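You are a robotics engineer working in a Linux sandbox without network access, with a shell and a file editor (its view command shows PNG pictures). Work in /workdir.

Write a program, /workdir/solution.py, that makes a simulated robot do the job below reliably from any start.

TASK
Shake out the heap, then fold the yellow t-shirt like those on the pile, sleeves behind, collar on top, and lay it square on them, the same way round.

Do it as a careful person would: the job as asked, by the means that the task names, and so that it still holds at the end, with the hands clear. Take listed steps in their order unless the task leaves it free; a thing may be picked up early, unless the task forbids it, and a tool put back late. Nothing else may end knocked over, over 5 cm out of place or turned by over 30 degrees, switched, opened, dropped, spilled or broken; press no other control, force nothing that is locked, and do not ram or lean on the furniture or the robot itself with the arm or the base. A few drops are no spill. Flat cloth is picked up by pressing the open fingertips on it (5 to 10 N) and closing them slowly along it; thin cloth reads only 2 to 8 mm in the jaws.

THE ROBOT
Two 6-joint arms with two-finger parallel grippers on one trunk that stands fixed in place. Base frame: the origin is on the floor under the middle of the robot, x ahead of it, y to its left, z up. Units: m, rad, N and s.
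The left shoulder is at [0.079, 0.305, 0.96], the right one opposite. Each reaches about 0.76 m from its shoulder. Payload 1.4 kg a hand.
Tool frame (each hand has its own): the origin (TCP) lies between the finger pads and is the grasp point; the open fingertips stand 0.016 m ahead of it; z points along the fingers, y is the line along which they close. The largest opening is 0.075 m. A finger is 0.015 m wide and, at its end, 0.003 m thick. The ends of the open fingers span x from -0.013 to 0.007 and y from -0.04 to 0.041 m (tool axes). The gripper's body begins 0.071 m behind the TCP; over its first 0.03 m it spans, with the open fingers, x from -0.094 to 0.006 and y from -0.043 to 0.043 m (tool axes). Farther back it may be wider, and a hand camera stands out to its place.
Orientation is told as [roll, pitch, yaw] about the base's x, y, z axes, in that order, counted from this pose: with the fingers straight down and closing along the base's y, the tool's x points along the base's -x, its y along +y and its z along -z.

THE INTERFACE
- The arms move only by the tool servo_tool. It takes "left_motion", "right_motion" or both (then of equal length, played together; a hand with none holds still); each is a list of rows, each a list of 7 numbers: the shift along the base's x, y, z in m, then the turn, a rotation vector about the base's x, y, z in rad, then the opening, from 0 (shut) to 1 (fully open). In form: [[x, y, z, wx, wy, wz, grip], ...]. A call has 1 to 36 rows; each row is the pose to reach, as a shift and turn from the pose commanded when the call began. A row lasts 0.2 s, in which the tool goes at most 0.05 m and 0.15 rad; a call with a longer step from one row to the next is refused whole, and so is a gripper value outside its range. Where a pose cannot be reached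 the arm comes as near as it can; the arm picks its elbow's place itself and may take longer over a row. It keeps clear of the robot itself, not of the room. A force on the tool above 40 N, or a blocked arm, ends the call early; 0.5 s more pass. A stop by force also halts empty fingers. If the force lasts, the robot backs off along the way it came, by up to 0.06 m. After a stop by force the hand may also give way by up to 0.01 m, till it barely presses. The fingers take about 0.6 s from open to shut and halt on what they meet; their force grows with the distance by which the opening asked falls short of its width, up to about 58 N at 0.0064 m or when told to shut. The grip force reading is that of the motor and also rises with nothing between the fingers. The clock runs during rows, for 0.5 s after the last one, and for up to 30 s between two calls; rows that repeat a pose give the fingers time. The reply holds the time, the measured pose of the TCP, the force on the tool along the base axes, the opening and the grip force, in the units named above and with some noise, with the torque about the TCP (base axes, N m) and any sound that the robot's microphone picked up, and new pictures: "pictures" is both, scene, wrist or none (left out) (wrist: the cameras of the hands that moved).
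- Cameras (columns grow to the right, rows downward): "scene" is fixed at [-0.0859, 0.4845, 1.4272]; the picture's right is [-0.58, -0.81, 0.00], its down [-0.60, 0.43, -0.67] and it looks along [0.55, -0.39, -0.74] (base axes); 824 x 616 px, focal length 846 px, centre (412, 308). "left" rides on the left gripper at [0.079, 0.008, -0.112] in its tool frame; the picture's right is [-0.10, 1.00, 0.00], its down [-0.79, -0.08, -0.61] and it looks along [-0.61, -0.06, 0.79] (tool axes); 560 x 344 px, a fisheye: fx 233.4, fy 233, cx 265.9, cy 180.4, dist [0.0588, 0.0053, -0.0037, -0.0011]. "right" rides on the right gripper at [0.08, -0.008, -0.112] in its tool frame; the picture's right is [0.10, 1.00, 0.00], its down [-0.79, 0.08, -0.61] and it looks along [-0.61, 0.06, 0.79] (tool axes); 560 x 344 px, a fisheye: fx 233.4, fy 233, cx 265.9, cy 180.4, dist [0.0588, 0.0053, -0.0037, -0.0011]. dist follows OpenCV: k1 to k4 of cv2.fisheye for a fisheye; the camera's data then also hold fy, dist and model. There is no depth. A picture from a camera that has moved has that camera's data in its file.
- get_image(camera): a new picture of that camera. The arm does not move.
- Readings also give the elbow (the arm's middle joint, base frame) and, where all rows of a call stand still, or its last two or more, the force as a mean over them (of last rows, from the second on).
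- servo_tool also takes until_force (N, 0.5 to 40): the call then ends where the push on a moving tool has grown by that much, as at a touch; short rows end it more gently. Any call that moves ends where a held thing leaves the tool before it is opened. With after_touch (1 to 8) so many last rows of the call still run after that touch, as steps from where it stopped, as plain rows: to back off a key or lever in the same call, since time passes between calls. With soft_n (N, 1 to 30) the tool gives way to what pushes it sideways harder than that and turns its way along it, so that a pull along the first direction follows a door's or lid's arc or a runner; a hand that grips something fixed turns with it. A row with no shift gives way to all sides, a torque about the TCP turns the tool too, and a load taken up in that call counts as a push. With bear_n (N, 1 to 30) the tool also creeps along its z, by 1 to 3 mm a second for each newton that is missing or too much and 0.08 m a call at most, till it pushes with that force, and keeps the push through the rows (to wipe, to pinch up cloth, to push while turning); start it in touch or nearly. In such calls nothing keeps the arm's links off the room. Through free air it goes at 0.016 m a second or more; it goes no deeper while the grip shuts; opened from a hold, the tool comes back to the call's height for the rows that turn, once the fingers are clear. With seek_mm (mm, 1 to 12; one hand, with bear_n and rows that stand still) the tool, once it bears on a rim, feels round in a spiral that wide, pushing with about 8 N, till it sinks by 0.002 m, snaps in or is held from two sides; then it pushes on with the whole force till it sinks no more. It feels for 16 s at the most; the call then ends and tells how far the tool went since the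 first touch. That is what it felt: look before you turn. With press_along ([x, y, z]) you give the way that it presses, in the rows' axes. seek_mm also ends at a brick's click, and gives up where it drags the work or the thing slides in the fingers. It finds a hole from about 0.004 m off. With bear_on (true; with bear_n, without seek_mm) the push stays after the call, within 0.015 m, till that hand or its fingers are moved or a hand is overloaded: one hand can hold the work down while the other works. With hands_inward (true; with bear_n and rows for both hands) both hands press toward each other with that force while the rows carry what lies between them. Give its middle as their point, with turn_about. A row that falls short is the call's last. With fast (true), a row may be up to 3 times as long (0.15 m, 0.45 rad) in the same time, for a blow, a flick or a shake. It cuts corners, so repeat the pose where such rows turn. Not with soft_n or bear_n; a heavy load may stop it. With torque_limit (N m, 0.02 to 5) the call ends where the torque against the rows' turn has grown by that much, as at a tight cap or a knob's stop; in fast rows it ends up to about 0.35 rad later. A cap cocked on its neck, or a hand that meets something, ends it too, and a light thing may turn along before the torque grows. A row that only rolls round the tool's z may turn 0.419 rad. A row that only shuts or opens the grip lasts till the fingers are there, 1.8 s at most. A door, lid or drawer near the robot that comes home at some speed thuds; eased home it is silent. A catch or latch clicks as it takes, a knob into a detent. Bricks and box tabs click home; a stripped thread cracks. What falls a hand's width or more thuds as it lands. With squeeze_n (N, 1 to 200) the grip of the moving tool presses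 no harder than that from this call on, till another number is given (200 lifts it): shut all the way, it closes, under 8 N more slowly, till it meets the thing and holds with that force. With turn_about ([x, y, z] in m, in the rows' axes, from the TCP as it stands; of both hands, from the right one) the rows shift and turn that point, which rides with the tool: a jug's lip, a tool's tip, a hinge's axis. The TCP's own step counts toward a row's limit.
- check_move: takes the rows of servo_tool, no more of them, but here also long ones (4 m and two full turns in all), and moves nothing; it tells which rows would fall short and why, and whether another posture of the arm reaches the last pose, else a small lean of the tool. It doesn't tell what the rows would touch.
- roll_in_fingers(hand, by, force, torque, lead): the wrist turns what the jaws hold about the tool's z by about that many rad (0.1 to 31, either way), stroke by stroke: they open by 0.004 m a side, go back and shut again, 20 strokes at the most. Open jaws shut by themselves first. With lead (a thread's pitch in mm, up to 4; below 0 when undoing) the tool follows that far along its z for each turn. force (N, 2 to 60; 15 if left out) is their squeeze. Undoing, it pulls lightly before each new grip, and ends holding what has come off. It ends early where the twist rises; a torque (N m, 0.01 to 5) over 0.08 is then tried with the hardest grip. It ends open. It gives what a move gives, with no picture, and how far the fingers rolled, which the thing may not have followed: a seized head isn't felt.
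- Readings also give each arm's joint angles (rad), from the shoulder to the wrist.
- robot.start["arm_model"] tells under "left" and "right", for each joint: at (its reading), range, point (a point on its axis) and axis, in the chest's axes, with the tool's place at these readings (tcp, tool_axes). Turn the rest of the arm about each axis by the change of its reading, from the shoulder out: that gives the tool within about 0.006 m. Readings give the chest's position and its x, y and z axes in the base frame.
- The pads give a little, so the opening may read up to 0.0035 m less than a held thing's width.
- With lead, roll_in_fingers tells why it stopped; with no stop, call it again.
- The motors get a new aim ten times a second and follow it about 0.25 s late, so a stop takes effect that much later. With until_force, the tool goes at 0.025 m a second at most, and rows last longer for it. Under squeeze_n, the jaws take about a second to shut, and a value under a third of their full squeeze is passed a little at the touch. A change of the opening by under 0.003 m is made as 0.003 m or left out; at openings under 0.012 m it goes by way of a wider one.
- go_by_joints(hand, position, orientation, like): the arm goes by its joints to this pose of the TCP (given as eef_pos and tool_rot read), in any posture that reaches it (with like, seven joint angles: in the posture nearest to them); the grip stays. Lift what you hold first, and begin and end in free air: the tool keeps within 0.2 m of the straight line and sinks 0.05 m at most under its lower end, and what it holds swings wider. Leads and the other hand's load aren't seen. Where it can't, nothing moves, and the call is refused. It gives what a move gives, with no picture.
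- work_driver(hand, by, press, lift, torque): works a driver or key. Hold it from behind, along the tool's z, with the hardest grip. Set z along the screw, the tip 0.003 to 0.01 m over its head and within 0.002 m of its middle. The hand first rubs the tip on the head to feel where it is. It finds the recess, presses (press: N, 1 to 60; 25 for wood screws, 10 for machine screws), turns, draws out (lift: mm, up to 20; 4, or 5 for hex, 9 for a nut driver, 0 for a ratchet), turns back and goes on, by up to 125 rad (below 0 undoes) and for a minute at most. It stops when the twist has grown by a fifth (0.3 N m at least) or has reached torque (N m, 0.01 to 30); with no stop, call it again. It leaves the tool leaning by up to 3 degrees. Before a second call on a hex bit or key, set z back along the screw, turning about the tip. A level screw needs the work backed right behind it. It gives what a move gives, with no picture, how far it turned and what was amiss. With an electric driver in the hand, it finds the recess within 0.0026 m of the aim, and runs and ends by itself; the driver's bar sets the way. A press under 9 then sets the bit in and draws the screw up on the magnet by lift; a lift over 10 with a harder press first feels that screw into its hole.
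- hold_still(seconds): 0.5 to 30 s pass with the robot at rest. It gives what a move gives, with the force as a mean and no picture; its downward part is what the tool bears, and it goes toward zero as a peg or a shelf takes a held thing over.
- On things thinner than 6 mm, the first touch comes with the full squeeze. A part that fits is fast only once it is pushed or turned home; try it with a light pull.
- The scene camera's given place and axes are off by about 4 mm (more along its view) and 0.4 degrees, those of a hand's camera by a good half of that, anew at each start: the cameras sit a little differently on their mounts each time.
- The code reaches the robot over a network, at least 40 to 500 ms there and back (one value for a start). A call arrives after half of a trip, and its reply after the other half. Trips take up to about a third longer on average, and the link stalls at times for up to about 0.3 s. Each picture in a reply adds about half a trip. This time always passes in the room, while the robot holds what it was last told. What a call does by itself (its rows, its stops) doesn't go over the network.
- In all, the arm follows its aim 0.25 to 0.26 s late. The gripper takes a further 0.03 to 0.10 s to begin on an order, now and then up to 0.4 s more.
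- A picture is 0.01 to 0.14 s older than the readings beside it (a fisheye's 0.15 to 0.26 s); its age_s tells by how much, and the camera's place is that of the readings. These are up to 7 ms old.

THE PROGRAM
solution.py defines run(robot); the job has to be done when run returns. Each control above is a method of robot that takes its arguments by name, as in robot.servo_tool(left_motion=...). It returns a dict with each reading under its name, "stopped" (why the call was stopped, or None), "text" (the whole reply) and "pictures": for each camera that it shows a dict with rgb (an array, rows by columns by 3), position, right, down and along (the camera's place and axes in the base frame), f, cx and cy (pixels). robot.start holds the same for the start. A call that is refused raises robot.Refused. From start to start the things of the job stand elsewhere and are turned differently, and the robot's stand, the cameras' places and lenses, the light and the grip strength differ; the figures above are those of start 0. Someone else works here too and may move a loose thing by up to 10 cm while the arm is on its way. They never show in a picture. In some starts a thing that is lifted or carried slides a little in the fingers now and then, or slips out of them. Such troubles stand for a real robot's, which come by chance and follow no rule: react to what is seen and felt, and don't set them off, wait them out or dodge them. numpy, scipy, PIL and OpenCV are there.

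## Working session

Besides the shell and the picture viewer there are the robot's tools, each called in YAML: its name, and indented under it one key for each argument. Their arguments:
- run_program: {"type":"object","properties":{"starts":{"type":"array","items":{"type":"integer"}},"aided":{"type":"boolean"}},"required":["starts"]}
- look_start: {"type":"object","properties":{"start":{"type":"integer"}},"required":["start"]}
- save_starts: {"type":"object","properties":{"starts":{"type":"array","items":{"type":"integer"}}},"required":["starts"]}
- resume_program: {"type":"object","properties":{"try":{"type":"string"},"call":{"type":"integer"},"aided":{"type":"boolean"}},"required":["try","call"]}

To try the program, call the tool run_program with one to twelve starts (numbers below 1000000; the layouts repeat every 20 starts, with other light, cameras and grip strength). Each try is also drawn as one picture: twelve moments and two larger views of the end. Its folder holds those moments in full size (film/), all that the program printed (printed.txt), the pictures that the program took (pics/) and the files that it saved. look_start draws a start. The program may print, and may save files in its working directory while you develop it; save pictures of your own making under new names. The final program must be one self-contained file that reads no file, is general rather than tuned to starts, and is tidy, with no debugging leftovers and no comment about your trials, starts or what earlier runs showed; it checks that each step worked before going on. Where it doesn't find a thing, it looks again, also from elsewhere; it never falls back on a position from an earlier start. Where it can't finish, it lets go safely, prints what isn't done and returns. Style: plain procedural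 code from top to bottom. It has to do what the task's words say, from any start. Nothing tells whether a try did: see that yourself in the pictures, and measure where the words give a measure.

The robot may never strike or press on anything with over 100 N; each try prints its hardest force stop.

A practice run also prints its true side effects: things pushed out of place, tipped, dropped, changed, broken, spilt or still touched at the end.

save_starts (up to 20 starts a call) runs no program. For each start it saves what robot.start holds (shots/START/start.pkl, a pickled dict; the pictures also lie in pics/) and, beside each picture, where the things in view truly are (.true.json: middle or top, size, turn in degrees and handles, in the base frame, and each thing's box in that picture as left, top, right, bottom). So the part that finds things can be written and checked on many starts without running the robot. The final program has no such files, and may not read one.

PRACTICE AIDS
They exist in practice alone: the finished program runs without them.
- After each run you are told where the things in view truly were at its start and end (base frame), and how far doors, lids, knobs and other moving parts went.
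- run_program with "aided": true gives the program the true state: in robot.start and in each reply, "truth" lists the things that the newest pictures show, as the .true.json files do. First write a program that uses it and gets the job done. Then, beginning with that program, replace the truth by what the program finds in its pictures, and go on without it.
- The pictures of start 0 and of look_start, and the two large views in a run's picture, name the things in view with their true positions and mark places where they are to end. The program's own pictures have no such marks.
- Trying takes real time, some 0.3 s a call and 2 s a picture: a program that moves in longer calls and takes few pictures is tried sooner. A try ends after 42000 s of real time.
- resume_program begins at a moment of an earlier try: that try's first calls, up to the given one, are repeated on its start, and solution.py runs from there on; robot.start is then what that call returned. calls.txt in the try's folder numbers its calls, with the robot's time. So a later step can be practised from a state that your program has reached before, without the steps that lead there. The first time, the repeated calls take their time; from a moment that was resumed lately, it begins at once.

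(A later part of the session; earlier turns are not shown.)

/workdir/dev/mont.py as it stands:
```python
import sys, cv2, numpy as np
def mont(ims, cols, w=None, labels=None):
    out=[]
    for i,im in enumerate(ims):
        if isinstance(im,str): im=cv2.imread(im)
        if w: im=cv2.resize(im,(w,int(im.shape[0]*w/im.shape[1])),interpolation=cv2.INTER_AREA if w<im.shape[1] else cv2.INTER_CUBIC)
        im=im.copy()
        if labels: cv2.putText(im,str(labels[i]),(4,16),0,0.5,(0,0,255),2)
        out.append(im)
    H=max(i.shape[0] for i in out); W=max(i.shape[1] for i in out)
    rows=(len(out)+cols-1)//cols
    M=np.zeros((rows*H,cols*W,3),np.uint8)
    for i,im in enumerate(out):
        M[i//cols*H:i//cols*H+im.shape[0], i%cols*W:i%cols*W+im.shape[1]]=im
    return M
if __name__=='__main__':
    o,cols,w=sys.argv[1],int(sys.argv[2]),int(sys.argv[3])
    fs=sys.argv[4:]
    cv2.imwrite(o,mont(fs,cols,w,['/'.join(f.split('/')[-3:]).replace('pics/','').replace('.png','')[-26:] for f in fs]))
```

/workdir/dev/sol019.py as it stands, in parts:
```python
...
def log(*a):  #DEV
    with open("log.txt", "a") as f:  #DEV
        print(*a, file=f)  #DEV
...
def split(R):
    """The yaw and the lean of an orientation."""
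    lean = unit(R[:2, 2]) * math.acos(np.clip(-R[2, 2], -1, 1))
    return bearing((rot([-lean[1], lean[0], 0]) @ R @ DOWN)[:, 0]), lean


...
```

```bash
cd /workdir/dev; cat m4.py; cat x_pinch.py
```

```text
# ---------------------------------------------------------------- shaking out

def share_out(first, second):
    """Gives each of two grasps to the hand that can take it without the arms meeting; or None."""
    best = (0.01, None)
    for grasps in (dict(left=first, right=second), dict(left=second, right=first)):
        across = unit(grasps["left"][0] - grasps["right"][0])
        found = {h: stance(h, edge + 0.022 * way + 0.008 * heading(azimuth(h, edge)), way, 0.04, TABLE_Z, -0.15 * side * across)
                 for (h, (edge, way)), side in zip(grasps.items(), (1, -1))}
        if all(found.values()) and across[1] > 0:
            gap = clearance({h: v[:2] for h, v in found.items()})
            log("   room", gap)  #DEV
            if gap > best[0]:
                best = (gap, grasps)
    return best[1]


def nearest(tips, xy):
    return min(tips, key=lambda tip: norm(tip[0] - xy))[:2]


def lay_by_tip(view, tips, held, tried):
    """Hangs the shirt from one tip and draws it out in a strip, which has its farthest corner for its other end."""
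    held = np.array(held if held else [view["outline"].mean(0)])

    def cost(tip):
        edge, _, blunt = tip
        awkward = abs(norm(edge - BASE["left"][:2]) - 0.38) > 0.17
        return blunt - 0.5 * norm(held - edge).min() + 0.2 * awkward + sum(norm(xy - edge) < 0.04 for xy in tried)

    tips = [(edge, way) for edge, way, _ in sorted(tips, key=cost)
            if stance("left", edge + 0.022 * way, way, 0.04, ground(edge))]
    if not tips:
        raise Trouble("the shirt is out of reach")
    tried.append(tips[0][0])
    pinch(view, {"left": tips[0]}, doubt=0.02)
    tried.clear()
    way = lay({"left": np.array([0.42, 0.6, 1.34])}, {"left": np.array([0.42, 0.07])})
    held = [fingertips("left")[:2]]
    release(["left"], 0.015 * way)
    return held


def take_pair(view, grasps, ends):
    """Pinches with both hands, their wrists set against the turn that they will make on the way to the ends."""
    turn = wrap(bearing(ends["left"] - ends["right"]) - bearing(grasps["left"][0] - grasps["right"][0]))
    rolls = {h: (azimuth(h, ends[h]) - azimuth(h, grasps[h][0]) - turn) / 2 for h in HANDS}
    pinch(view, grasps, lean=0.15, rolls=rolls)
    return norm(fingertips("left") - fingertips("right"))


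def lay_by_pair(view, grasps):
    """Hangs the shirt from two tips and lays it away from the robot, so that what hung down lies near."""
    top, end = np.array([0.26, 0.3, 1.21]), np.array([0.6, 0.21])
    span = min(take_pair(view, grasps, both(end, 1.31, 0.45)) + 0.005, 0.47)
    way = lay(both(top, 1.31, span), both(end, 1.31, span))
    held = [fingertips(h)[:2] for h in HANDS]
    release(HANDS, 0.015 * way)
    return held


def lay_by_hem(view, grasps):
    """Hangs the shirt from its hem and lays it flat toward the robot."""
    top, end, span = np.array([0.68, 0.17, 1.23]), np.array([0.29, 0.315]), SHIRT_WIDTH - 0.035
    span = min(take_pair(view, grasps, both(end, 1.22, span)) + 0.04, span)
    way = lay(both(top, 1.22, span), both(end, 1.22, span))
    held = [fingertips(h)[:2] for h in HANDS]
    release(HANDS, 0.015 * way)
    return held


def change_hands(view, grasps):
    """Lays the hem down so that each hand can take the corner that the other one had."""
    top, end, span = np.array([0.33, 0.43, 1.2]), np.array([0.39, 0.3]), SHIRT_WIDTH - 0.035
    span = min(take_pair(view, grasps, both(end, 1.05, span)) + 0.02, span)
    way = lay(both(top, 1.1, span), both(end, 1.05, span))
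    pivot = fingertips("right")[:2]
    release(["right"], 0.015 * way)
    play(parking())
    arc = [at(pivot + (span - 0.01) * heading(a), TABLE_Z + 0.035) for a in np.linspace(1.05, -0.8, 7)[1:]]
    carry({"left": (arc[:-1], pose_at("left", arc[-1], turned_yaw("left", arc[-1], -1.85)))}, 0.035)
    held = [fingertips("left")[:2], pivot]
    release(["left"], 0.015 * unit(arc[-1] - arc[-2])[:2])
    return held


def lies_flat(view, frame, tries):
    patch = view["patch"]
    body = share(patch, frame, (-0.14, 0.14), (0.008, 0.36))
    corner = min(share(patch, frame, (s * 0.125, s * 0.145), (0.005, 0.025)) for s in (1, -1))
    length = min(ends_at(view, frame, s * 0.075)[1] for s in (1, -1))
    sleeve = min(share(patch, frame, (s * 0.165, s * 0.215), (0.22, 0.42)) for s in (1, -1))
    log("FLAT? body %.3f corner %.2f length %.3f sleeve %.2f" % (body, corner, length, sleeve), frame)  #DEV
    return body > 0.99 and corner > 0.7 and length > SHIRT_LENGTH - 0.03 and sleeve > (0.08 if tries < 3 else 0.02)


def shake_out():
    """Lifts, shakes and lays the shirt until it lies flat on its front, hem near. Gives the view and the hem's frame."""
    last, held, tried, pairs, hems = None, [], [], 0, 0
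    for _ in range(25):
        if S["reply"]["t"] > S["limit"]: raise SystemError("time cap")  #DEV
        try:
            view = overview("after_%s" % last)
            tips = find_tips(view)
            hem = find_hem(view, tips)
            printed = print_of(view, view["yellow"])[1]
            log("STATE", last, "hem", hem, "print", printed)  #DEV
            grasps, wrong_way = None, False
            if hem:
                frame, width = hem
                squared = square_up(view, frame, (1, -1))
                if last == "hem" and printed < 0.0003 and lies_flat(view, squared, hems):
                    return view, squared
                corners = [(world([u, ends_at(view, frame, u)[0]], frame), frame[1])
                           for u in (width / 2 - 0.02, 0.02 - width / 2)]
                if last == "change":
                    held = [edge for edge, _ in corners]
                elif hems < 7:
                    grasps = share_out(*corners)
                    wrong_way = grasps and (printed > 0.002) != (grasps["right"] is corners[0])
            if last == "change":
                grasps = share_out(*(nearest(tips, xy) for xy in held))
            if grasps:
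                last, hems = "change" if wrong_way else "hem", hems + 1
                log("MOVE", last)  #DEV
                held = change_hands(view, grasps) if wrong_way else lay_by_hem(view, grasps)
                continue
            if last == "tip":
                far = max(tips, key=lambda tip: norm(tip[0] - held[0]))[:2]
                near = nearest(tips, held[0])
                log("   strip", norm(far[0] - near[0]))  #DEV
                grasps = share_out(far, near) if norm(far[0] - near[0]) > 0.43 else None
            elif last == "pair" and pairs < 4:
                depths = [abs(local(tip[0], (held[0], unit(held[1] - held[0])))[0]) for tip in tips]
                peak = tips[np.argmax(depths)][:2]
                far = nearest(tips, max(held, key=lambda xy: norm(xy - peak[0])))
                log("   peak", max(depths), peak, far)  #DEV
                grasps = share_out(peak, far) if max(depths) > 0.17 else None
            if grasps:
                last, pairs = "pair", pairs + 1
                log("MOVE", last)  #DEV
                held = lay_by_pair(view, grasps)
            else:
                last, pairs, hems = "tip", 0, 0
                log("MOVE", last)  #DEV
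                held = lay_by_tip(view, tips, held, tried)
        except Trouble as trouble:
            print("While shaking out:", str(trouble)[:70])
            log("TROUBLE", trouble)  #DEV
            let_go()
            last = None
    raise Trouble("the shirt would not lie flat")


# ---------------------------------------------------------------- folding

def side_seen(frame, side, along):
    """How far out the folded side lies within a stretch of the frame, in a new close picture."""
    close = colours(from_above(picture("left", "over"), TABLE_Z + 0.006))
    cloth = cv2.morphologyEx(close["yellow"].astype(np.uint8), cv2.MORPH_OPEN, disc(0.004)) > 0
    u, w = local(GRID[cloth & grown(close["wood"], CELL)], frame).T
    u = side * u[(w > along[0]) & (w < along[1]) & (side * u > 0.04) & (side * u < 0.2)]
    return np.quantile(u, 0.35) if len(u) > 5 else 0.0


def fold_in(view, frame, side, point, to_along, watched):
    """Turns a point of the shirt's edge over onto its back, so that the side comes to the width of the pile."""
    inward = -side * left_of(frame[1])
    shift = pinch(view, {"left": (world(point, frame), inward)})["left"]
    frame = (frame[0] + shift, frame[1])
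    span = max(2 * (abs(point[0]) - 0.018) - FOLDED_WIDTH, 0.035)
    turn_over(["left"], span * inward + (to_along - point[1]) * frame[1])
    for _ in range(3):
        excess = side_seen(frame, side, watched) - FOLDED_WIDTH / 2
        log("excess", excess)  #DEV
        if excess < 0.005:
            break
        p, R = measured("left")
        carry({"left": ([], pose_at("left", p + at(min(1.8 * excess, 0.06) * inward, 0), *split(R)))}, 0.03)
    release(["left"], 0.01 * inward)


def fold_sides(view, frame):
    """Folds each side with its sleeve onto the back."""
    for side, others in ((1, (-1,)), (-1, ())):
        point = outermost(view, frame, side, (0.22, 0.44))
        log("MOVE sleeve", side, point)  #DEV
        fold_in(view, frame, side, point, np.clip(point[1], 0.3, 0.35), (0.3, 0.38))
        for turn in range(4):
            view = overview("side")
            frame = square_up(view, frame, others)
            S["frame"] = frame  #DEV
            corner = outermost(view, frame, side, (0.012, 0.035))
            point = outermost(view, frame, side, (0.02, 0.44))
            log("FRAME", frame, "corner", corner, "widest", point)  #DEV
            if abs(point[0]) < FOLDED_WIDTH / 2 + 0.016 or turn == 3:
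                break
            if abs(corner[0]) > 0.125:
                point = np.array([corner[0], 0.028])
            log("MOVE tuck", side, point)  #DEV
            fold_in(view, frame, side, point, point[1], (point[1] - 0.025, point[1] + 0.03))
    return view, frame


def near_corners(view, frame):
    """Grasps for both hands at the near end of the narrow shirt."""
    start = ends_at(view, frame, 0)[0]
    sides = np.array([outermost(view, frame, s, (start, start + 0.05))[0] for s in (1, -1)])
    half = np.clip((sides[0] - sides[1]) / 2 - 0.02, 0.068, 0.08)
    return {h: (world([u, ends_at(view, frame, u)[0]], frame), frame[1])
            for h, u in zip(HANDS, sides.mean() + np.array([half, -half]))}


def fold_in_half(view, frame):
    """Folds the hem onto the shoulders."""
    log("MOVE half")  #DEV
    pinch(view, near_corners(view, frame), bite=0.026, lean=0.3)
    turn_over(HANDS, 0.355 * frame[1], rise=0.7, height=0.022, lean=0.3, step=0.04)
    release(HANDS, 0.01 * frame[1])
    view = overview("half", TABLE_Z + 0.015)
    size = np.ptp(local(view["outline"], frame), axis=0)
    log("HALF", size)  #DEV
    if np.any(np.abs(size - [FOLDED_WIDTH, FOLDED_LENGTH]) > 0.06):
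        raise Trouble("the fold came out askew")
    return view


def turn_face_up(view, frame):
    """Lifts the folded shirt by its fold and lays it down on its other side."""
    log("MOVE flip")  #DEV
    pinch(view, near_corners(view, frame), opening=0.05, bite=0.03, lean=0.3, doubt=0.02)
    now = {h: measured(h) for h in HANDS}
    across = (now["left"][0] - now["right"][0])[:2]
    up, down = {}, {}
    for h, side in zip(HANDS, (1, -1)):
        y = 0.26 + side * (norm(across) / 2 + 0.002)
        yaw = split(now[h][1])[0] + np.pi / 2 - bearing(across)
        up[h] = ([now[h][0] + at(0.05 * frame[1], 0.13), now[h][0] + at(0.03 * frame[1], 0.23)],
                 pose_at(h, np.array([0.31, y, 0.985]), yaw, (0, -0.3 * side)))
        down[h] = ([np.array([0.35, y, 0.92])], pose_at(h, np.array([0.495, y, 0.775]), yaw, (-0.4, -0.3 * side)))
    carry(up, 0.04)
    carry(down, 0.03)
    release(HANDS, (0.015, 0), 0.04)


# ---------------------------------------------------------------- stacking

def pile_in(cam):
    return find_folded(read_view([cam], PILE_Z - 0.01), "pale")


def find_pile():
    """Finds the pile from above, then measures its place from close by. Gives the picture from above."""
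    for spin in (1.7, 2.1, 1.3, 0.9, 1.7):
        cam = look(spin, "pile")
        pile = pile_in(cam)
        if pile and abs(spin - spin_for(pile[0])) > 0.3:
            cam = look(spin_for(pile[0]), "pile")
            pile = pile_in(cam)
        if not pile:
            continue
        hover = pose_at("left", at(pile[0] - 0.04 * pile[1], PILE_Z + 0.08), bearing(pile[1]) + np.pi / 2)
        play({"left": swing("left", hover, 0.1)}, rest=2)
        close = colours(from_above(picture("left", "pileclose"), PILE_Z - 0.008))
        score, S["pile"] = fit_folded((close["pale"] | close["blue"]) * 1.0 - close["wood"], [pile], 0.04)
        log("PILE", pile, "close", S["pile"], score, "true", S.get("true pile"))  #DEV
        if score > 0.3:
            return cam
    raise Trouble("the pile is not to be seen")


def tow_path(start, way, pile):
    """The fingers' path and heading that bring the shirt, trailing behind them, round and straight onto the pile."""
    trail, count = 0.15, 60
    first = bearing(way)
    last = first + 2 + wrap(bearing(-pile[1]) - first - 2)
    goal = pile[0] - (FOLDED_LENGTH / 2 - 0.012) * pile[1]

    def unroll(x):
        angles = np.interp(np.linspace(0, 1, count), np.linspace(0, 1, len(x) + 1), [first, *x[1:], last])
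        ways = heading(angles)
        tail = start - trail * way + (np.cumsum(ways, 0) - way) * x[0] / (count - 1)
        return tail + trail * ways, angles, np.linspace(x[0], 0, count)

    def faults(x):
        path, angles, left = unroll(x)
        flank = path - 0.05 * heading(angles) + 0.11 * left_of(heading(angles))
        return np.concatenate([
            200 * (path[-1] - goal), [x[0]],
            0.3 * np.diff(angles) / math.sqrt(x[0] / count),
            (angles - last) * np.interp(left, [0.08, 0.18, 0.28], [5, 1, 0]),
            40 * np.maximum(norm(path - BASE["left"][:2]) - 0.63, 0),
            20 * np.maximum(0.03 - off_pile(flank, pile), 0) * np.interp(left, [0.25, 0.35], [0, 1])])

    guess = [1.3 * norm(goal - start) + 0.1, *np.linspace(first, last, 16)[1:-1]]
    return unroll(least_squares(faults, guess, bounds=([0.02] + [-np.inf] * 14, np.inf)).x)


def tow(path, angles, left, pile):
    """Draws the held shirt along the path, low over the table and lifted over the pile's edge."""
    heights = np.minimum(np.interp(off_pile(path, pile), [0, 0.04, 0.07, 0.1], [0.822, 0.81, 0.775, 0.752]),
                         np.interp(left, [0, 0.08, 0.15], [0.795, 0.8, 0.822]))
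    poses = [measured("left")]
    yaws = split(poses[0][1])[0] + angles - angles[0]
    for xy, yaw, z in list(zip(path, yaws, heights))[1:]:
        lean = 0.7 * split(poses[-1][1])[1]
        R = pose_at("left", at(xy, z + 0.016), yaw, lean, 0.01 * (z < 0.78))[1]
        poses.append((at(xy, z) - 0.016 * R[:, 2], R))
    climb = max(1, int(np.argmax(heights > 0.76)))
    if climb > 1:
        move_held(into_rows({"left": poses[:climb]}, 0, 0.03))
        snap("left", "foot")  #DEV
    move_held(into_rows({"left": poses[climb - 1:]}, 0, 0.02))
    snap("left", "towed")  #DEV


def stack():
    """Draws the folded shirt by its fold onto the pile and checks how it lies there."""
    above = find_pile()
    view = overview("flipped", TABLE_Z + 0.015)
    folded = find_folded(view, "yellow")
    if not folded:
        raise Trouble("the folded shirt does not show its front")
    log("MOVE tow")  #DEV
    edge = world([0, ends_at(view, folded, 0)[0]], folded)
    pinch(view, {"left": (edge, folded[1])}, opening=0.05, bite=0.03, rolls={"left": -1.5}, doubt=0.02)
    tow(*tow_path(fingertips("left")[:2], -folded[1], S["pile"]), S["pile"])
    release(["left"], -0.005 * S["pile"][1], 0.04)
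    pile = pile_in(above)
    view = read_view([look(spin_for(pile[0]), "final")], PILE_Z + 0.012)
    folded = find_folded(view, "yellow")
    log("FINAL", folded and (local(folded[0], pile), wrap(bearing(folded[1]) - bearing(pile[1]))), S.get("truth"), S.get("true pile"))  #DEV


def run(robot):
    S.update(robot=robot, reply=robot.start, grip={h: 1.0 for h in HANDS}, pile=None,
             weight=np.eye(3) / 0.05 ** 2, evidence=np.zeros(3))
    S["origin"] = {h: measured(h) for h in HANDS}
    S["limit"] = 260  #DEV
    for _ in range(1):
        try:
            view, frame = shake_out()
            view, frame = fold_sides(view, frame)
            turn_face_up(fold_in_half(view, frame), frame)
            stack()
            return
        except Trouble as trouble:
            print("Starting over:", trouble)
            log("TROUBLE", trouble)  #DEV
            let_go()
        except Exception as e:  #DEV
            import traceback  #DEV
            log(traceback.format_exc())  #DEV
            print(repr(e))  #DEV
            return  #DEV
    print("The shirt is not folded and stacked.")


def run(robot):
    S.update(robot=robot, reply=robot.start, grip={h: 1.0 for h in HANDS}, pile=None, weight=np.eye(3) / 0.05 ** 2, evidence=np.zeros(3))
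    S["origin"] = {h: measured(h) for h in HANDS}
    out = open("probe.txt", "w")
    grip = 0.04 / WIDEST
    play(parking())
    h = "left"
    for spot, way in (((0.47, 0.13), heading(1.15)), ((0.62, 0.43), heading(-1.34))):
        p, R, axis = stance(h, np.array(spot), way, 0.04, TABLE_Z)
        a3 = at(axis, 0)
        play({h: swing(h, lifted(h, (p, R), 0.14), grip)})
        print("PLACE", spot, split(R), file=out)

        def call(name, rows, **kw):
            t = S["reply"]["t"]
            r = S["reply"] = robot.servo_tool(left_motion=[[*map(float, d), 0, 0, 0, float(g)] for d, g in rows], **kw)
            m = measured(h)
            d = m[0] - p
            print("  %-9s dt %.1f extra %.1f along %5.1f out %5.1f z %5.1f dip %.3f F %s open %.4f %s" % (name, r["t"] - t, r["t"] - t - 0.2 * len(rows) - 0.5, 1000 * d @ a3, 1000 * d[:2] @ heading(azimuth(h, p)), 1000 * d[2], (m[1] @ R.T @ a3)[2], r["left_force"], r["left_opening"], (r["stopped"] or "")[:60]), file=out, flush=True)
            S["origin"][h] = m

        z = R[:, 2]
        for v in range(6):
            play({h: line(measured(h), (p + 0.03 * UP, R), grip, 0.04, least=2) + line((p + 0.03 * UP, R), (p - 0.008 * z, R), grip, 0.025, least=2)})
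            print(" V", v, file=out)
            if v == 0:
                call("old", [(0.012 * z + a3 * 0.02 * s, grip * (1 - c)) for s, c in ((0, 0), (0, 0), (0, 0), (0.5, 0.25), (0.75, 0.5), (1, 0.75), (1, 1))], bear_n=5)
            if v == 1:
                call("bear3", [(0.008 * z, grip)] * 6, bear_n=3)
                call("close", [(a3 * 0.006 * k, grip * (1 - k / 4)) for k in (1, 2, 3, 4)])
            if v == 2:
                call("one3", [(0.008 * z, grip)] * 7 + [(0.008 * z + a3 * 0.012 * k, grip * (1 - k / 2)) for k in (1, 2)], bear_n=3)
            if v == 3:
                call("touch", [(0.005 * k * z, grip) for k in range(1, 7)], until_force=4)
                call("close", [(a3 * 0.006 * k + 0.002 * z, grip * (1 - k / 4)) for k in (1, 2, 3, 4)])
            if v == 4:
                call("pos-5", [(-0.004 * k * UP, grip) for k in (1, 2, 3)])
                call("pos-10", [(-0.005 * UP, grip)])
                call("pos-15", [(-0.005 * UP, grip)])
                call("close", [(a3 * 0.006 * k, grip * (1 - k / 4)) for k in (1, 2, 3, 4)])
            if v == 5:
                call("bear5", [(0.008 * z, grip)] * 6, bear_n=5)
                call("closeb5", [(a3 * 0.006 * k, grip * (1 - k / 4)) for k in (1, 2, 3, 4)], bear_n=5)
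            call("up", [(0.015 * UP, grip), (0.03 * UP, grip)])
```

```bash
cd /workdir; python3 - <<'E'
import re,glob
for d in sorted(glob.glob('runs/019_start*'))[:6]:
    L=open(d+'/log.txt').read().split('\n')
    out=[]
    last=None;prev=None
    for i,l in enumerate(L):
        m=re.match(r'\s+t=([\d.]+) \((\d+)s\) (\w+).*open ([\d.]+)',l)
        if m:
            t=float(m.group(1))
            if last is None or t!=last[0]: prev=last
            last=(t,m.group(2),m.group(3),m.group(4))
        if l.startswith('   TEXT'):
            out.append('%.1f/%ss/%s'%(last[0]-prev[0],last[1],last[3]))
    print(d,' '.join(out))
E
grep -m3 TEXT runs/019_start1/log.txt; head -30 runs/019_start1/calls.txt | cut -c1-300
```

```text
runs/019_start0 6.9/208s/0.0026 6.9/185s/0.0026 6.9/190s/0.0023 6.9/185s/0.0026 6.9/160s/0.002 6.9/199s/0.002 6.9/210s/0.002 6.9/238s/0.0 6.9/185s/0.0017 6.9/187s/0.0032 2.7/71s/0.0032 2.1/31s/0.0014 6.9/127s/0.0017 6.9/141s/0.002 6.9/158s/0.0029
runs/019_start1 1.0/26s/0.0402 6.9/242s/0.0031 2.1/60s/0.0023 6.8/227s/0.002 6.9/183s/0.0027 6.8/207s/0.0023 6.9/226s/0.002 2.1/77s/0.0023 6.9/196s/0.0027
runs/019_start10 6.9/205s/0.0027 6.9/248s/0.0034 6.9/195s/0.0023 6.8/236s/0.0023 6.9/218s/0.003 6.9/203s/0.0027 6.8/279s/0.0023 6.9/204s/0.0023 6.8/194s/0.0034 6.8/140s/0.003 6.9/138s/0.003 6.9/149s/0.0027 6.9/177s/0.0034 6.9/121s/0.0023 6.9/182s/0.0042 6.8/147s/0.0068 6.9/173s/0.0053
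runs/019_start11 3.0/77s/0.0017 7.0/176s/0.0023 7.0/192s/0.0026 7.0/157s/0.0026 2.3/78s/0.0 2.1/60s/0.0 2.2/48s/0.0023 7.0/194s/0.0026 7.0/270s/0.0026 2.4/73s/0.0023 7.0/174s/0.0033
runs/019_start2 7.0/228s/0.0032 7.0/213s/0.0038 6.9/137s/0.0032 7.1/222s/0.0032 6.9/203s/0.0023 7.0/291s/0.0021 7.0/203s/0.0027 7.0/186s/0.0025
runs/019_start3 6.8/240s/0.0029 6.8/202s/0.0027 3.6/131s/0.0 6.8/202s/0.0018 6.8/218s/0.003 6.8/195s/0.0032 6.7/178s/0.0024 6.7/278s/0.0025 6.8/186s/0.0027 2.0/40s/0.0 2.1/46s/0.0 2.0/34s/0.0
   TEXT  ['stopped', 'text', 't', "left joints allow a turn about the tool's z of", 'stops so far', 'stopped in row 3 (left hand)', 'truth', 'pictures']
   TEXT  ['stopped', 'text', 't', "left joints allow a turn about the tool's z of", 'stops so far', 'truth', 'pictures']
   TEXT  ['stopped', 'text', 't', "left joints allow a turn about the tool's z of", "right joints allow a turn about the tool's z of", 'stops so far', 'truth', 'pictures']
1 3.8 s servo_tool
2 4.0 s get_image
3 7.4 s servo_tool
4 7.6 s get_image
5 9.0 s servo_tool
6 9.2 s get_image
7 10.7 s servo_tool
8 11.7 s servo_tool
9 13.8 s servo_tool
10 16.6 s servo_tool
11 16.8 s get_image
12 21.4 s servo_tool
13 21.6 s get_image
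14 23.0 s servo_tool
15 29.9 s servo_tool
16 33.4 s servo_tool
17 36.8 s servo_tool
18 36.9 s get_image
19 41.3 s servo_tool
20 43.6 s servo_tool
21 47.5 s servo_tool
22 47.7 s get_image
23 53.0 s servo_tool
24 53.2 s get_image
25 53.5 s get_image
26 55.1 s servo_tool
27 57.2 s servo_tool
28 60.3 s servo_tool
29 63.2 s servo_tool
30 63.4 s get_image
```

```bash
cd /workdir; python3 - <<'E'
import re,glob
rows=[]
for d in sorted(glob.glob('runs/019_start*')):
    L=open(d+'/log.txt').read().split('\n')
    last=None;prev=None;buf=[]
    for i,l in enumerate(L):
        m=re.match(r'\s+t=([\d.]+) \((\d+)s\) (\w+).*open ([\d.]+)',l)
        if m:
            t=float(m.group(1))
            if last is None or t!=last: prev=last; buf=[]
            last=t; buf.append(l)
        if l.startswith('   TEXT'):
            for b in buf:
                rows.append((round(last-prev,1),len(buf),d[9:],re.sub(r'\s+',' ',b[b.index(')')+1:])[:190]))
rows.sort()
for r in rows[:34]: print(*r)
print('...')
for r in [r for r in rows if r[0]>6 and r[1]==1][::3]: print(*r)
E
```

```text
1.0 1 start1  left to [0.344 0.266 0.752] y0.8 [-0. 0.] err [ 0.016 -0.013 0.006] [-0.001 0.001 -0. ] F [3.4, 0.1, 1.3] open 0.0402 stopped in row 3 (left hand): the force on the tool passed its limit at
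2.0 1 start3  left to [0.693 0.386 0.754] y-0.0 [ 0.7 -0.1] err [0. 0.02 0.007] [ 0.062 -0.007 0.04 ] F [1.2, 6.9, 8.8] open 0.0 
2.0 1 start3  left to [0.698 0.4 0.754] y0.1 [0.8 0. ] err [-0.004 0.019 0.008] [ 0.062 -0.001 0.048] F [2.6, 7.1, 6.4] open 0.0 
2.0 1 start8  left to [0.633 0.079 0.754] y-0.4 [ 0.6 -0.2] err [-0.005 -0.013 0.007] [-0.049 0.013 -0.022] F [5.5, -5.3, 8.2] open 0.0 
2.0 1 start8  left to [0.667 0.399 0.754] y-0.3 [ 0.7 -0.3] err [0.008 0.017 0.008] [ 0.057 -0.04 0.022] F [-10.7, 1.5, 7.5] open 0.0 
2.1 1 start0  left to [0.35 0.215 0.752] y-0.6 [0. 0.] err [-0.002 -0.001 0.005] [0.001 0.01 0. ] F [-4.0, -0.6, 7.6] open 0.0014 
2.1 1 start11  left to [0.68 0.396 0.754] y-0.2 [ 0.7 -0.2] err [-0. 0.014 0.006] [0.027 0.001 0.017] F [-1.4, 6.7, 14.5] open 0.0 
2.1 1 start3  left to [0.696 0.393 0.754] y-0.0 [ 0.7 -0.1] err [-0.002 0.019 0.007] [ 0.067 -0.003 0.039] F [-9.1, 4.6, 9.9] open 0.0 
2.1 1 start5  left to [0.652 0.402 0.754] y-0.5 [ 0.6 -0.4] err [0.011 0.018 0.008] [ 0.064 -0.054 0.018] F [4.8, 9.7, 7.8] open 0.0 
2.1 1 start5  left to [0.657 0.408 0.754] y-0.4 [ 0.7 -0.3] err [0.01 0.023 0.009] [ 0.073 -0.057 0.029] F [4.9, 9.0, 6.6] open 0.0 
2.1 1 start5  left to [0.687 0.384 0.754] y-0.1 [ 0.7 -0.1] err [0.001 0.026 0.01 ] [ 0.073 -0.026 0.046] F [-2.7, 8.0, 10.0] open 0.0 
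2.1 1 start8  left to [0.636 0.086 0.754] y-0.4 [ 0.6 -0.2] err [ 0.009 -0.005 0.006] [-0.013 -0.031 0.003] F [-12.0, 4.0, 7.4] open 0.0 
2.1 1 start8  left to [0.661 0.395 0.754] y-0.4 [ 0.7 -0.3] err [0.011 0.019 0.008] [ 0.064 -0.045 0.021] F [3.8, 7.7, 7.5] open 0.0 
2.1 1 start8  left to [0.685 0.377 0.754] y-0.2 [ 0.7 -0.2] err [0.008 0.017 0.008] [ 0.059 -0.033 0.021] F [-14.6, 3.0, 8.7] open 0.0 
2.1 2 start1  left to [0.353 0.42 0.754] y1.3 [ 0. -0.2] err [-0.003 -0.005 0.003] [-0.03 0.01 -0.015] F [-4.9, -0.6, 6.9] open 0.0023 
2.1 2 start1  left to [0.362 0.505 0.753] y0.3 [-0. -0.1] err [-0.004 0.001 0.003] [ 0.006 0.018 -0.006] F [-5.1, -0.3, 9.3] open 0.0027 
2.1 2 start1  right to [0.281 0.158 0.753] y1.3 [0.1 0.1] err [-0.003 0.001 0.009] [-0. 0.004 -0.013] F [0.7, 6.9, 10.1] open 0.0023 
2.1 2 start1  right to [0.414 0.106 0.753] y2.5 [-0.1 0.1] err [ 0.001 -0.002 0.009] [-0.014 -0.01 -0.005] F [4.0, 6.5, 8.8] open 0.0023 
2.2 1 start11  left to [0.351 0.212 0.752] y0.6 [ 0. -0.] err [-0.004 0.001 0.006] [-0.004 0.012 -0.006] F [-4.3, 2.4, 6.8] open 0.0023 
2.2 1 start5  left to [0.689 0.392 0.754] y-0.1 [ 0.7 -0.1] err [-0.002 0.023 0.011] [ 0.072 -0.029 0.041] F [3.4, 8.4, 6.1] open 0.0 
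2.2 1 start8  left to [0.688 0.385 0.754] y-0.2 [ 0.7 -0.2] err [0.004 0.014 0.009] [ 0.046 -0.032 0.029] F [-1.9, 3.9, 6.2] open 0.0 
2.2 1 start9  left to [0.423 0.333 0.752] y1.6 [-0. -0.] err [-0.001 -0.002 0.006] [-0.014 0.002 -0.002] F [3.6, 2.0, 8.4] open 0.0021 
2.3 1 start11  left to [0.687 0.4 0.754] y-0.1 [ 0.7 -0.1] err [-0.006 0.012 0.007] [0.034 0.018 0.017] F [1.0, 5.9, 11.0] open 0.0 
2.4 1 start6  right to [0.548 0.037 0.754] y-0.2 [ 0.5 -0.1] err [0.012 0.007 0.013] [ 0.027 -0.049 0.001] F [-7.5, -6.2, 10.3] open 0.0 
2.4 2 start11  left to [0.341 0.191 0.753] y-0.7 [ 0.1 -0.1] err [-0.004 -0.001 0.006] [-0.004 0.007 0.005] F [0.0, -1.9, 8.7] open 0.0023 
2.4 2 start11  right to [0.548 0.005 0.755] y2.6 [ 0.2 -0.1] err [0.006 0. 0.003] [-0.003 -0.031 0.004] F [-1.8, 0.0, 7.3] open 0.0023 
2.5 1 start7  left to [0.405 0.398 0.752] y-1.0 [-0. -0.] err [0.005 0.006 0.006] [ 0.034 -0.006 -0.004] F [-1.7, 0.7, 8.8] open 0.003 
2.6 1 start4  left to [0.458 0.23 0.752] y1.0 [ 0. -0.] err [-0.002 -0.002 0.008] [-0.014 0.003 -0.008] F [-5.9, 1.9, 8.7] open 0.0041 
2.7 1 start0  left to [0.49 0.056 0.752] y-0.7 [0.1 0. ] err [-0.002 -0.002 0.005] [-0. 0.001 0.004] F [4.8, -5.4, 8.4] open 0.0032 
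2.8 1 start8  left to [0.49 0.078 0.752] y-0.5 [0.1 0. ] err [-0.002 -0.001 0.005] [-0.003 0.009 -0. ] F [-2.1, -0.6, 7.2] open 0.003 
3.0 1 start11  left to [0.235 0.422 0.756] y0.6 [-0.3 -0.2] err [-0.01 -0.004 0.002] [-0.018 0.038 -0.014] F [-0.7, 1.3, 10.7] open 0.0017 
3.0 2 start6  left to [0.585 0.515 0.754] y-0.5 [ 0.6 -0.4] err [ 0.017 -0.003 0.001] [-0.003 -0.058 -0.011] F [-6.9, -2.7, 8.8] open 0.0019 
3.0 2 start6  right to [0.424 0.091 0.753] y0.1 [0.2 0.1] err [-0. -0.002 0.009] [-0.003 -0.006 0.004] F [-5.8, -7.5, 8.7] open 0.0021 
3.1 1 start5  left to [0.684 0.377 0.754] y-0.2 [ 0.7 -0.2] err [0.016 0.002 0.011] [ 0.009 -0.061 -0.016] F [-10.7, -1.2, 10.1] open 0.0 
...
6.7 1 start9  left to [0.448 0.241 0.752] y1.3 [ 0. -0.] err [-0.003 -0. 0.006] [-0.01 0.008 -0.01 ] F [-2.1, 2.6, 8.4] open 0.0024 
6.8 1 start3  left to [0.362 0.063 0.752] y0.0 [-0. 0.] err [-0.002 -0.003 0.007] [-0.017 0.011 0.004] F [2.4, -2.9, 9.7] open 0.003 
6.8 1 start4  left to [0.444 0.478 0.752] y-0.8 [-0. -0.] err [0.003 0.005 0.005] [ 0.026 -0.014 -0.008] F [1.2, 0.9, 8.8] open 0.0027 
6.8 1 start6  right to [0.279 0.225 0.754] y2.0 [-0.1 0.4] err [0.001 0.006 0.013] [ 0.031 0. -0.002] F [-0.6, 0.5, 11.1] open 0.0025 
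6.8 1 start6  right to [0.585 0.068 0.754] y0.2 [0.7 0.2] err [0.022 0.012 0.012] [ 0.045 -0.074 0.001] F [-7.4, -5.5, 11.1] open 0.0022 
6.8 1 start9  left to [0.427 0.524 0.752] y0.5 [ 0. -0.] err [-0.002 0.001 0.007] [-0. 0. -0.015] F [2.6, 3.0, 8.2] open 0.003 
6.8 1 start9  left to [0.476 0.495 0.753] y0.3 [-0. -0.1] err [-0.002 0. 0.006] [-0.008 0.004 -0.007] F [3.4, 3.6, 12.4] open 0.0042 
6.9 1 start0  left to [0.36 0.233 0.752] y-0.6 [0. 0.] err [-0.003 -0.001 0.004] [-0.004 0.011 0.003] F [-1.6, -1.9, 7.0] open 0.002 
6.9 1 start0  left to [0.472 0.391 0.752] y-0.6 [-0. -0.] err [0.003 0.005 0.006] [ 0.017 -0.008 -0.013] F [-0.8, 0.1, 8.0] open 0.0032 
6.9 1 start0  left to [0.68 0.248 0.754] y-0.5 [ 0.6 -0.4] err [ 0.024 -0.008 -0.001] [-0.004 -0.067 -0.01 ] F [-8.3, 2.3, 9.0] open 0.0 
6.9 1 start10  left to [0.299 0.235 0.752] y-0.5 [0. 0.] err [-0.003 -0. 0.006] [-0. 0.017 0.005] F [-2.2, -0.9, 9.5] open 0.0023 
6.9 1 start10  left to [0.402 0.521 0.752] y-0.1 [-0. -0.] err [0.001 0.005 0.005] [ 0.021 -0. -0.01 ] F [2.1, 1.8, 9.5] open 0.003 
6.9 1 start10  left to [0.521 0.091 0.753] y-0.5 [ 0.1 -0. ] err [-0.001 -0.002 0.004] [ 0.004 -0. 0.005] F [-1.6, -1.2, 7.2] open 0.0034 
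6.9 1 start4  left to [0.458 0.322 0.752] y0.1 [ 0. -0.] err [-0.002 0.004 0.005] [ 0.016 0.009 -0.013] F [-3.2, 2.6, 8.0] open 0.0024 
6.9 1 start7  left to [0.445 0.467 0.752] y-0.4 [-0. -0.] err [0.001 0.005 0.006] [ 0.026 0.003 -0.013] F [1.0, 1.8, 8.0] open 0.0024 
6.9 1 start8  left to [0.405 0.421 0.752] y-0.5 [-0. -0.] err [0.001 0.005 0.006] [ 0.027 0.001 -0.016] F [4.2, 2.5, 7.8] open 0.0027 
6.9 1 start8  left to [0.64 0.093 0.754] y-0.4 [ 0.6 -0.2] err [ 0.024 -0.011 0.006] [-0.031 -0.062 0.002] F [-9.3, 2.8, 12.0] open 0.0034 
7.0 1 start11  left to [0.506 0.473 0.752] y-0.4 [ 0. -0.1] err [-0. 0.005 0.004] [ 0.025 0.005 -0.008] F [0.9, 1.2, 8.4] open 0.0026 
```

```bash
cd /workdir; cat dev/story.py; cat dev/shapes.py; cat dev/zoom.py; cat dev/lib2.py; python3 dev/story.py runs/019_start{0,2,7,10} | cut -c1-200 | head -150
```

```text
import sys,re
for d in sys.argv[1:]:
    t=0; out=[]
    for l in open(d+'/log.txt'):
        m=re.match(r'  t=([\d.]+)',l)
        if m: t=float(m[1]); continue
        l=re.sub(r'array\(|np\.float\d+','',l.strip())
        if l.startswith('MOVE'): out.append('%d:%s'%(t,l.split()[1]))
        elif l.startswith('EMPTY'): out.append('E'+''.join(h[0] for h in re.findall('left|right',l)))
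        elif l.startswith('TROUBLE'): out.append('!(%s)'%l[8:].replace('a move was ','').replace('stopped: stopped in ','')[:48])
        elif l.startswith('FLAT'): out.append('[%s]'%' '.join(l.split()[2:9:2]))
        elif l.startswith('STATE') and 'hem None' not in l: out.append('H%s'%('+' if float(l.split()[-1])>0.002 else '-' if float(l.split()[-1])<0.0003 else '?'))
        elif l.startswith(('HALF','FINAL','CHECK')): out.append(l[:70])
        elif 'Error' in l and 'raise' not in l: out.append(l[:60])
    print(d.split('_')[-1],' '.join(out),'| end %d'%t)
import sys; sys.path.insert(0,'/workdir/dev')
from lib2 import *
m=load('m1','m2',quiet='-v' not in sys.argv); ims=[]
args=[a for a in sys.argv[1:] if a!='-v']
cols,scale=int(args[0]),float(args[1]); fs=args[2:]
for f in fs:
    d=shot(f); cam=cam_of(m,d); v=m.read_view([cam],0.744)
    im=v['top'][...,::-1].copy()
    if len(v['outline']):
        m.log(name(f))
        tips=m.find_tips(v); hem=m.find_hem(v,tips)
        for p,w,b in tips: cv2.line(im,px(p),px(p-0.02*w),(255,255,255),1)
        if hem:
            fr=m.square_up(v,hem[0],(1,-1)); box(m,im,fr,0.155,0,0.425,(0,0,255))
    t=truth_of(d); 
    if t:
        for i,k in enumerate(t['own_corners']+[t['neck']]): cv2.circle(im,px(k),2,(0,0,255),-1)
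    im=crop(im,0.12,0.82,-0.12,0.68,scale)
    if t:
        for i,k in enumerate(t['own_corners']+[t['neck']]): cv2.putText(im,'0123N'[i],(int((0.68-k[1])/0.002*scale)+3,int((0.82-k[0])/0.002*scale)),0,0.4,(255,0,0),1)
    ims.append(im)
cv2.imwrite('/workdir/view/a.png',mont(ims,cols,None,[name(f) for f in fs]))
import sys; sys.path.insert(0,'/workdir/dev')
from lib2 import *
# usage: zoom.py cols scale files : top view turned so that the shirt's usual axis points up
m=load('m1','m2',quiet=True); ims=[]
cols,scale=int(sys.argv[1]),float(sys.argv[2]); fs=sys.argv[3:]
for f in fs:
    d=shot(f); cam=cam_of(m,d); turn=np.linalg.solve(m.S['weight'],m.S['evidence'])
    v=m.read_view([cam],0.746); c=m.GRID[v['patch']].mean(0)
    fr=d.get('frame') or (c,m.heading(-0.35)); fr=(c,fr[1])
    st=0.001/scale
    g=m.world(np.stack(np.meshgrid(np.arange(0.27,-0.27,-st),np.arange(0.27,-0.27,-st)),-1),fr)
    pts=(np.dstack([g,np.full(g.shape[:2],0.746)])-cam['tcp'])@m.rot(cam['axes']@turn)+cam['tcp']
    pix=m.project(cam,pts).astype(np.float32)
    im=cv2.remap(cam['rgb'],pix[...,0],pix[...,1],cv2.INTER_CUBIC)[...,::-1].astype(np.float32)
    im=np.clip(im*(200/np.percentile(im[...,2],95)),0,255).astype(np.uint8).copy()
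    t=truth_of(d)
    if t:
        for i,k in enumerate(t['own_corners']+[t['neck']]):
            u,w=m.local(np.array(k[:2]),fr); cv2.circle(im,(int((0.27-u)/st),int((0.27-w)/st)),2,(0,0,255),-1)
    ims.append(im)
cv2.imwrite('/workdir/view/a.png',mont(ims,cols,None,[name(f) for f in fs]))
import sys,glob,pickle,numpy as np,cv2,types
sys.path.insert(0,'/workdir/dev')
from mont import mont
def load(*names,quiet=False):
    m=types.ModuleType('m'); g=m.__dict__
    exec(compile(''.join(open('/workdir/dev/%s.py'%n).read() for n in names),'joined','exec'),g)
    g['log']=(lambda *a:None) if quiet else print
    g['keep']=lambda *a:None
    return m
def shot(f): return pickle.load(open(f,'rb'))
def cam_of(m,d):
    """runs the program's own picture() on a saved shot"""
    h=d['hand']; p,R=d['pose']
    class Rb:
        def get_image(s,camera): return dict(pictures={h:d['cam']})
    m.S.update(robot=Rb(),reply={h+'_eef_pos':p,h+'_tool_rot':m.Rotation.from_matrix(R@m.DOWN).as_euler('xyz'),h+'_opening':d['opening']})
    cam=m.picture(h)
    if 'weight' in d: m.S.update(weight=d['weight'],evidence=d['evidence'])
    else: m.S.update(weight=np.eye(3)*400,evidence=400*cam['axes'].T@d.get('turn',np.zeros(3)))
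    return cam
def crop(im,x0=0.1,x1=0.85,y0=-0.1,y1=0.7,scale=1.0):
    i=lambda v:int(round((v+0.25)/0.002))
    im=np.ascontiguousarray(im[max(0,i(y0)):i(y1),max(0,i(x0)):i(x1)].swapaxes(0,1)[::-1,::-1])
    return cv2.resize(im,None,fx=scale,fy=scale,interpolation=cv2.INTER_AREA if scale<1 else cv2.INTER_LINEAR) if scale!=1 else im
def px(xy): return tuple(int(round((v+0.25)/0.002)) for v in xy[:2])
def truth_of(d,name='yellow'):
    for t in d.get('truth') or []:
        if name in t['name']: return t
def name(f): return f.split('/')[-2][4:]+' '+f.split('/')[-1][5:-4].replace('_left','').replace('_right','R')
def box(m,im,frame,hw,w0,w1,col):
    cv2.polylines(im,[np.int32([px(m.world(q,frame)) for q in ((hw,w0),(hw,w1),(-hw,w1),(-hw,w0))])],True,col,1)
start0 3:tip 35:pair 65:tip 96:pair H- 126:hem H- [1.000 1.00 0.416 0.32] 160:sleeve 184:tuck 207:tuck El 240:tuck 264:sleeve 283:tuck 301:tuck 324:tuck 347:half HALF [0.222 0.203] 370:flip !(refused:
start2 3:tip 35:pair 66:tip 99:pair H- 134:hem 165:tip 202:pair 232:pair SystemError: time cap | end 260
start7 3:tip 33:tip 67:pair 97:pair H- 128:hem H+ 158:change H- 196:hem H+ 226:change !(refused: row 1 steps farther than a row can; not) H+ 238:change !(refused: row 1 steps farther than a row can; n
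start10 3:tip 33:pair 62:tip 94:pair El 134:pair 165:pair 195:pair H- 224:hem H- [1.000 1.00 0.413 0.18] 254:sleeve 277:tuck 300:tuck 324:sleeve 347:tuck 369:half HALF [0.214 0.208] 391:flip 426:tow F
```

```bash
cd /workdir; python3 dev/story.py runs/019_start* | cut -c1-330; python3 dev/shapes.py 8 0.55 $(ls runs/019_start{0,2,7,10}/shot_*after*.pkl)
```

```text
start0 3:tip 35:pair 65:tip 96:pair H- 126:hem H- [1.000 1.00 0.416 0.32] 160:sleeve 184:tuck 207:tuck El 240:tuck 264:sleeve 283:tuck 301:tuck 324:tuck 347:half HALF [0.222 0.203] 370:flip !(refused: row 1 steps farther than a row can; not) | end 380
start1 3:tip !(row 3 (left hand): the force on the tool passed ) 16:tip 47:pair 73:pair !(row 4 (left hand): the force on the tool passed ) 107:tip 140:pair 172:pair H- 203:hem H+ 228:change SystemError: time cap | end 264
start10 3:tip 33:pair 62:tip 94:pair El 134:pair 165:pair 195:pair H- 224:hem H- [1.000 1.00 0.413 0.18] 254:sleeve 277:tuck 300:tuck 324:sleeve 347:tuck 369:half HALF [0.214 0.208] 391:flip 426:tow FINAL ([-0.011, -0.013]), -0.017453292519943098) {'name': 'yellow t-sh | end 461
start11 3:tip 34:pair H- 66:pair H- 98:pair El El El !(the fingers got no hold on the shirt) H- 135:tip 163:tip 196:pair H- 227:hem H+ 259:change SystemError: time cap | end 295
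start2 3:tip 35:pair 66:tip 99:pair H- 134:hem 165:tip 202:pair 232:pair SystemError: time cap | end 260
start3 3:tip 33:pair 61:pair Er !(row 7 (left hand): the held thing left the tool;) 93:tip 123:pair 154:pair 184:pair H- 212:hem H- [1.000 1.00 0.407 0.25] 240:sleeve El El El !(the fingers got no hold on the shirt) | end 261
start4 3:tip 33:pair 63:pair 94:pair 124:pair 154:tip 181:tip 213:pair !(row 6 (left hand): the held thing left the tool;) 237:tip SystemError: time cap | end 264
start5 3:tip 40:pair 70:pair El El El !(the fingers got no hold on the shirt) 104:tip 138:pair 169:pair H- 200:hem H- [1.000 0.99 0.426 0.43] 229:sleeve El El El !(the fingers got no hold on the shirt) | end 253
start6 3:tip 33:pair Er 72:pair Er Er 115:pair Er 153:pair H+ 185:tip 217:pair 244:pair Er SystemError: time cap | end 281
start7 3:tip 33:tip 67:pair 97:pair H- 128:hem H+ 158:change H- 196:hem H+ 226:change !(refused: row 1 steps farther than a row can; not) H+ 238:change !(refused: row 1 steps farther than a row can; not) H+ 250:change !(refused: row 1 steps farther than a row can; not) H+ 262:change !(refused: row 1 steps farther than a row can;
start8 3:tip 34:pair 66:pair 95:pair El El El !(the fingers got no hold on the shirt) 130:tip 161:pair H- 191:hem H- [1.000 0.91 0.422 0.28] 220:sleeve El El 254:tuck 276:tuck 298:tuck 321:sleeve 340:tuck 362:tuck 385:tuck El El 417:half HALF [0.214 0.214] 439:flip !(the shirt's edge is out of reach) | end 439
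start9 3:tip 32:pair El El 78:tip 110:pair El El El !(the fingers got no hold on the shirt) 150:tip 181:pair H- 210:pair 238:pair SystemError: time cap | end 262
```

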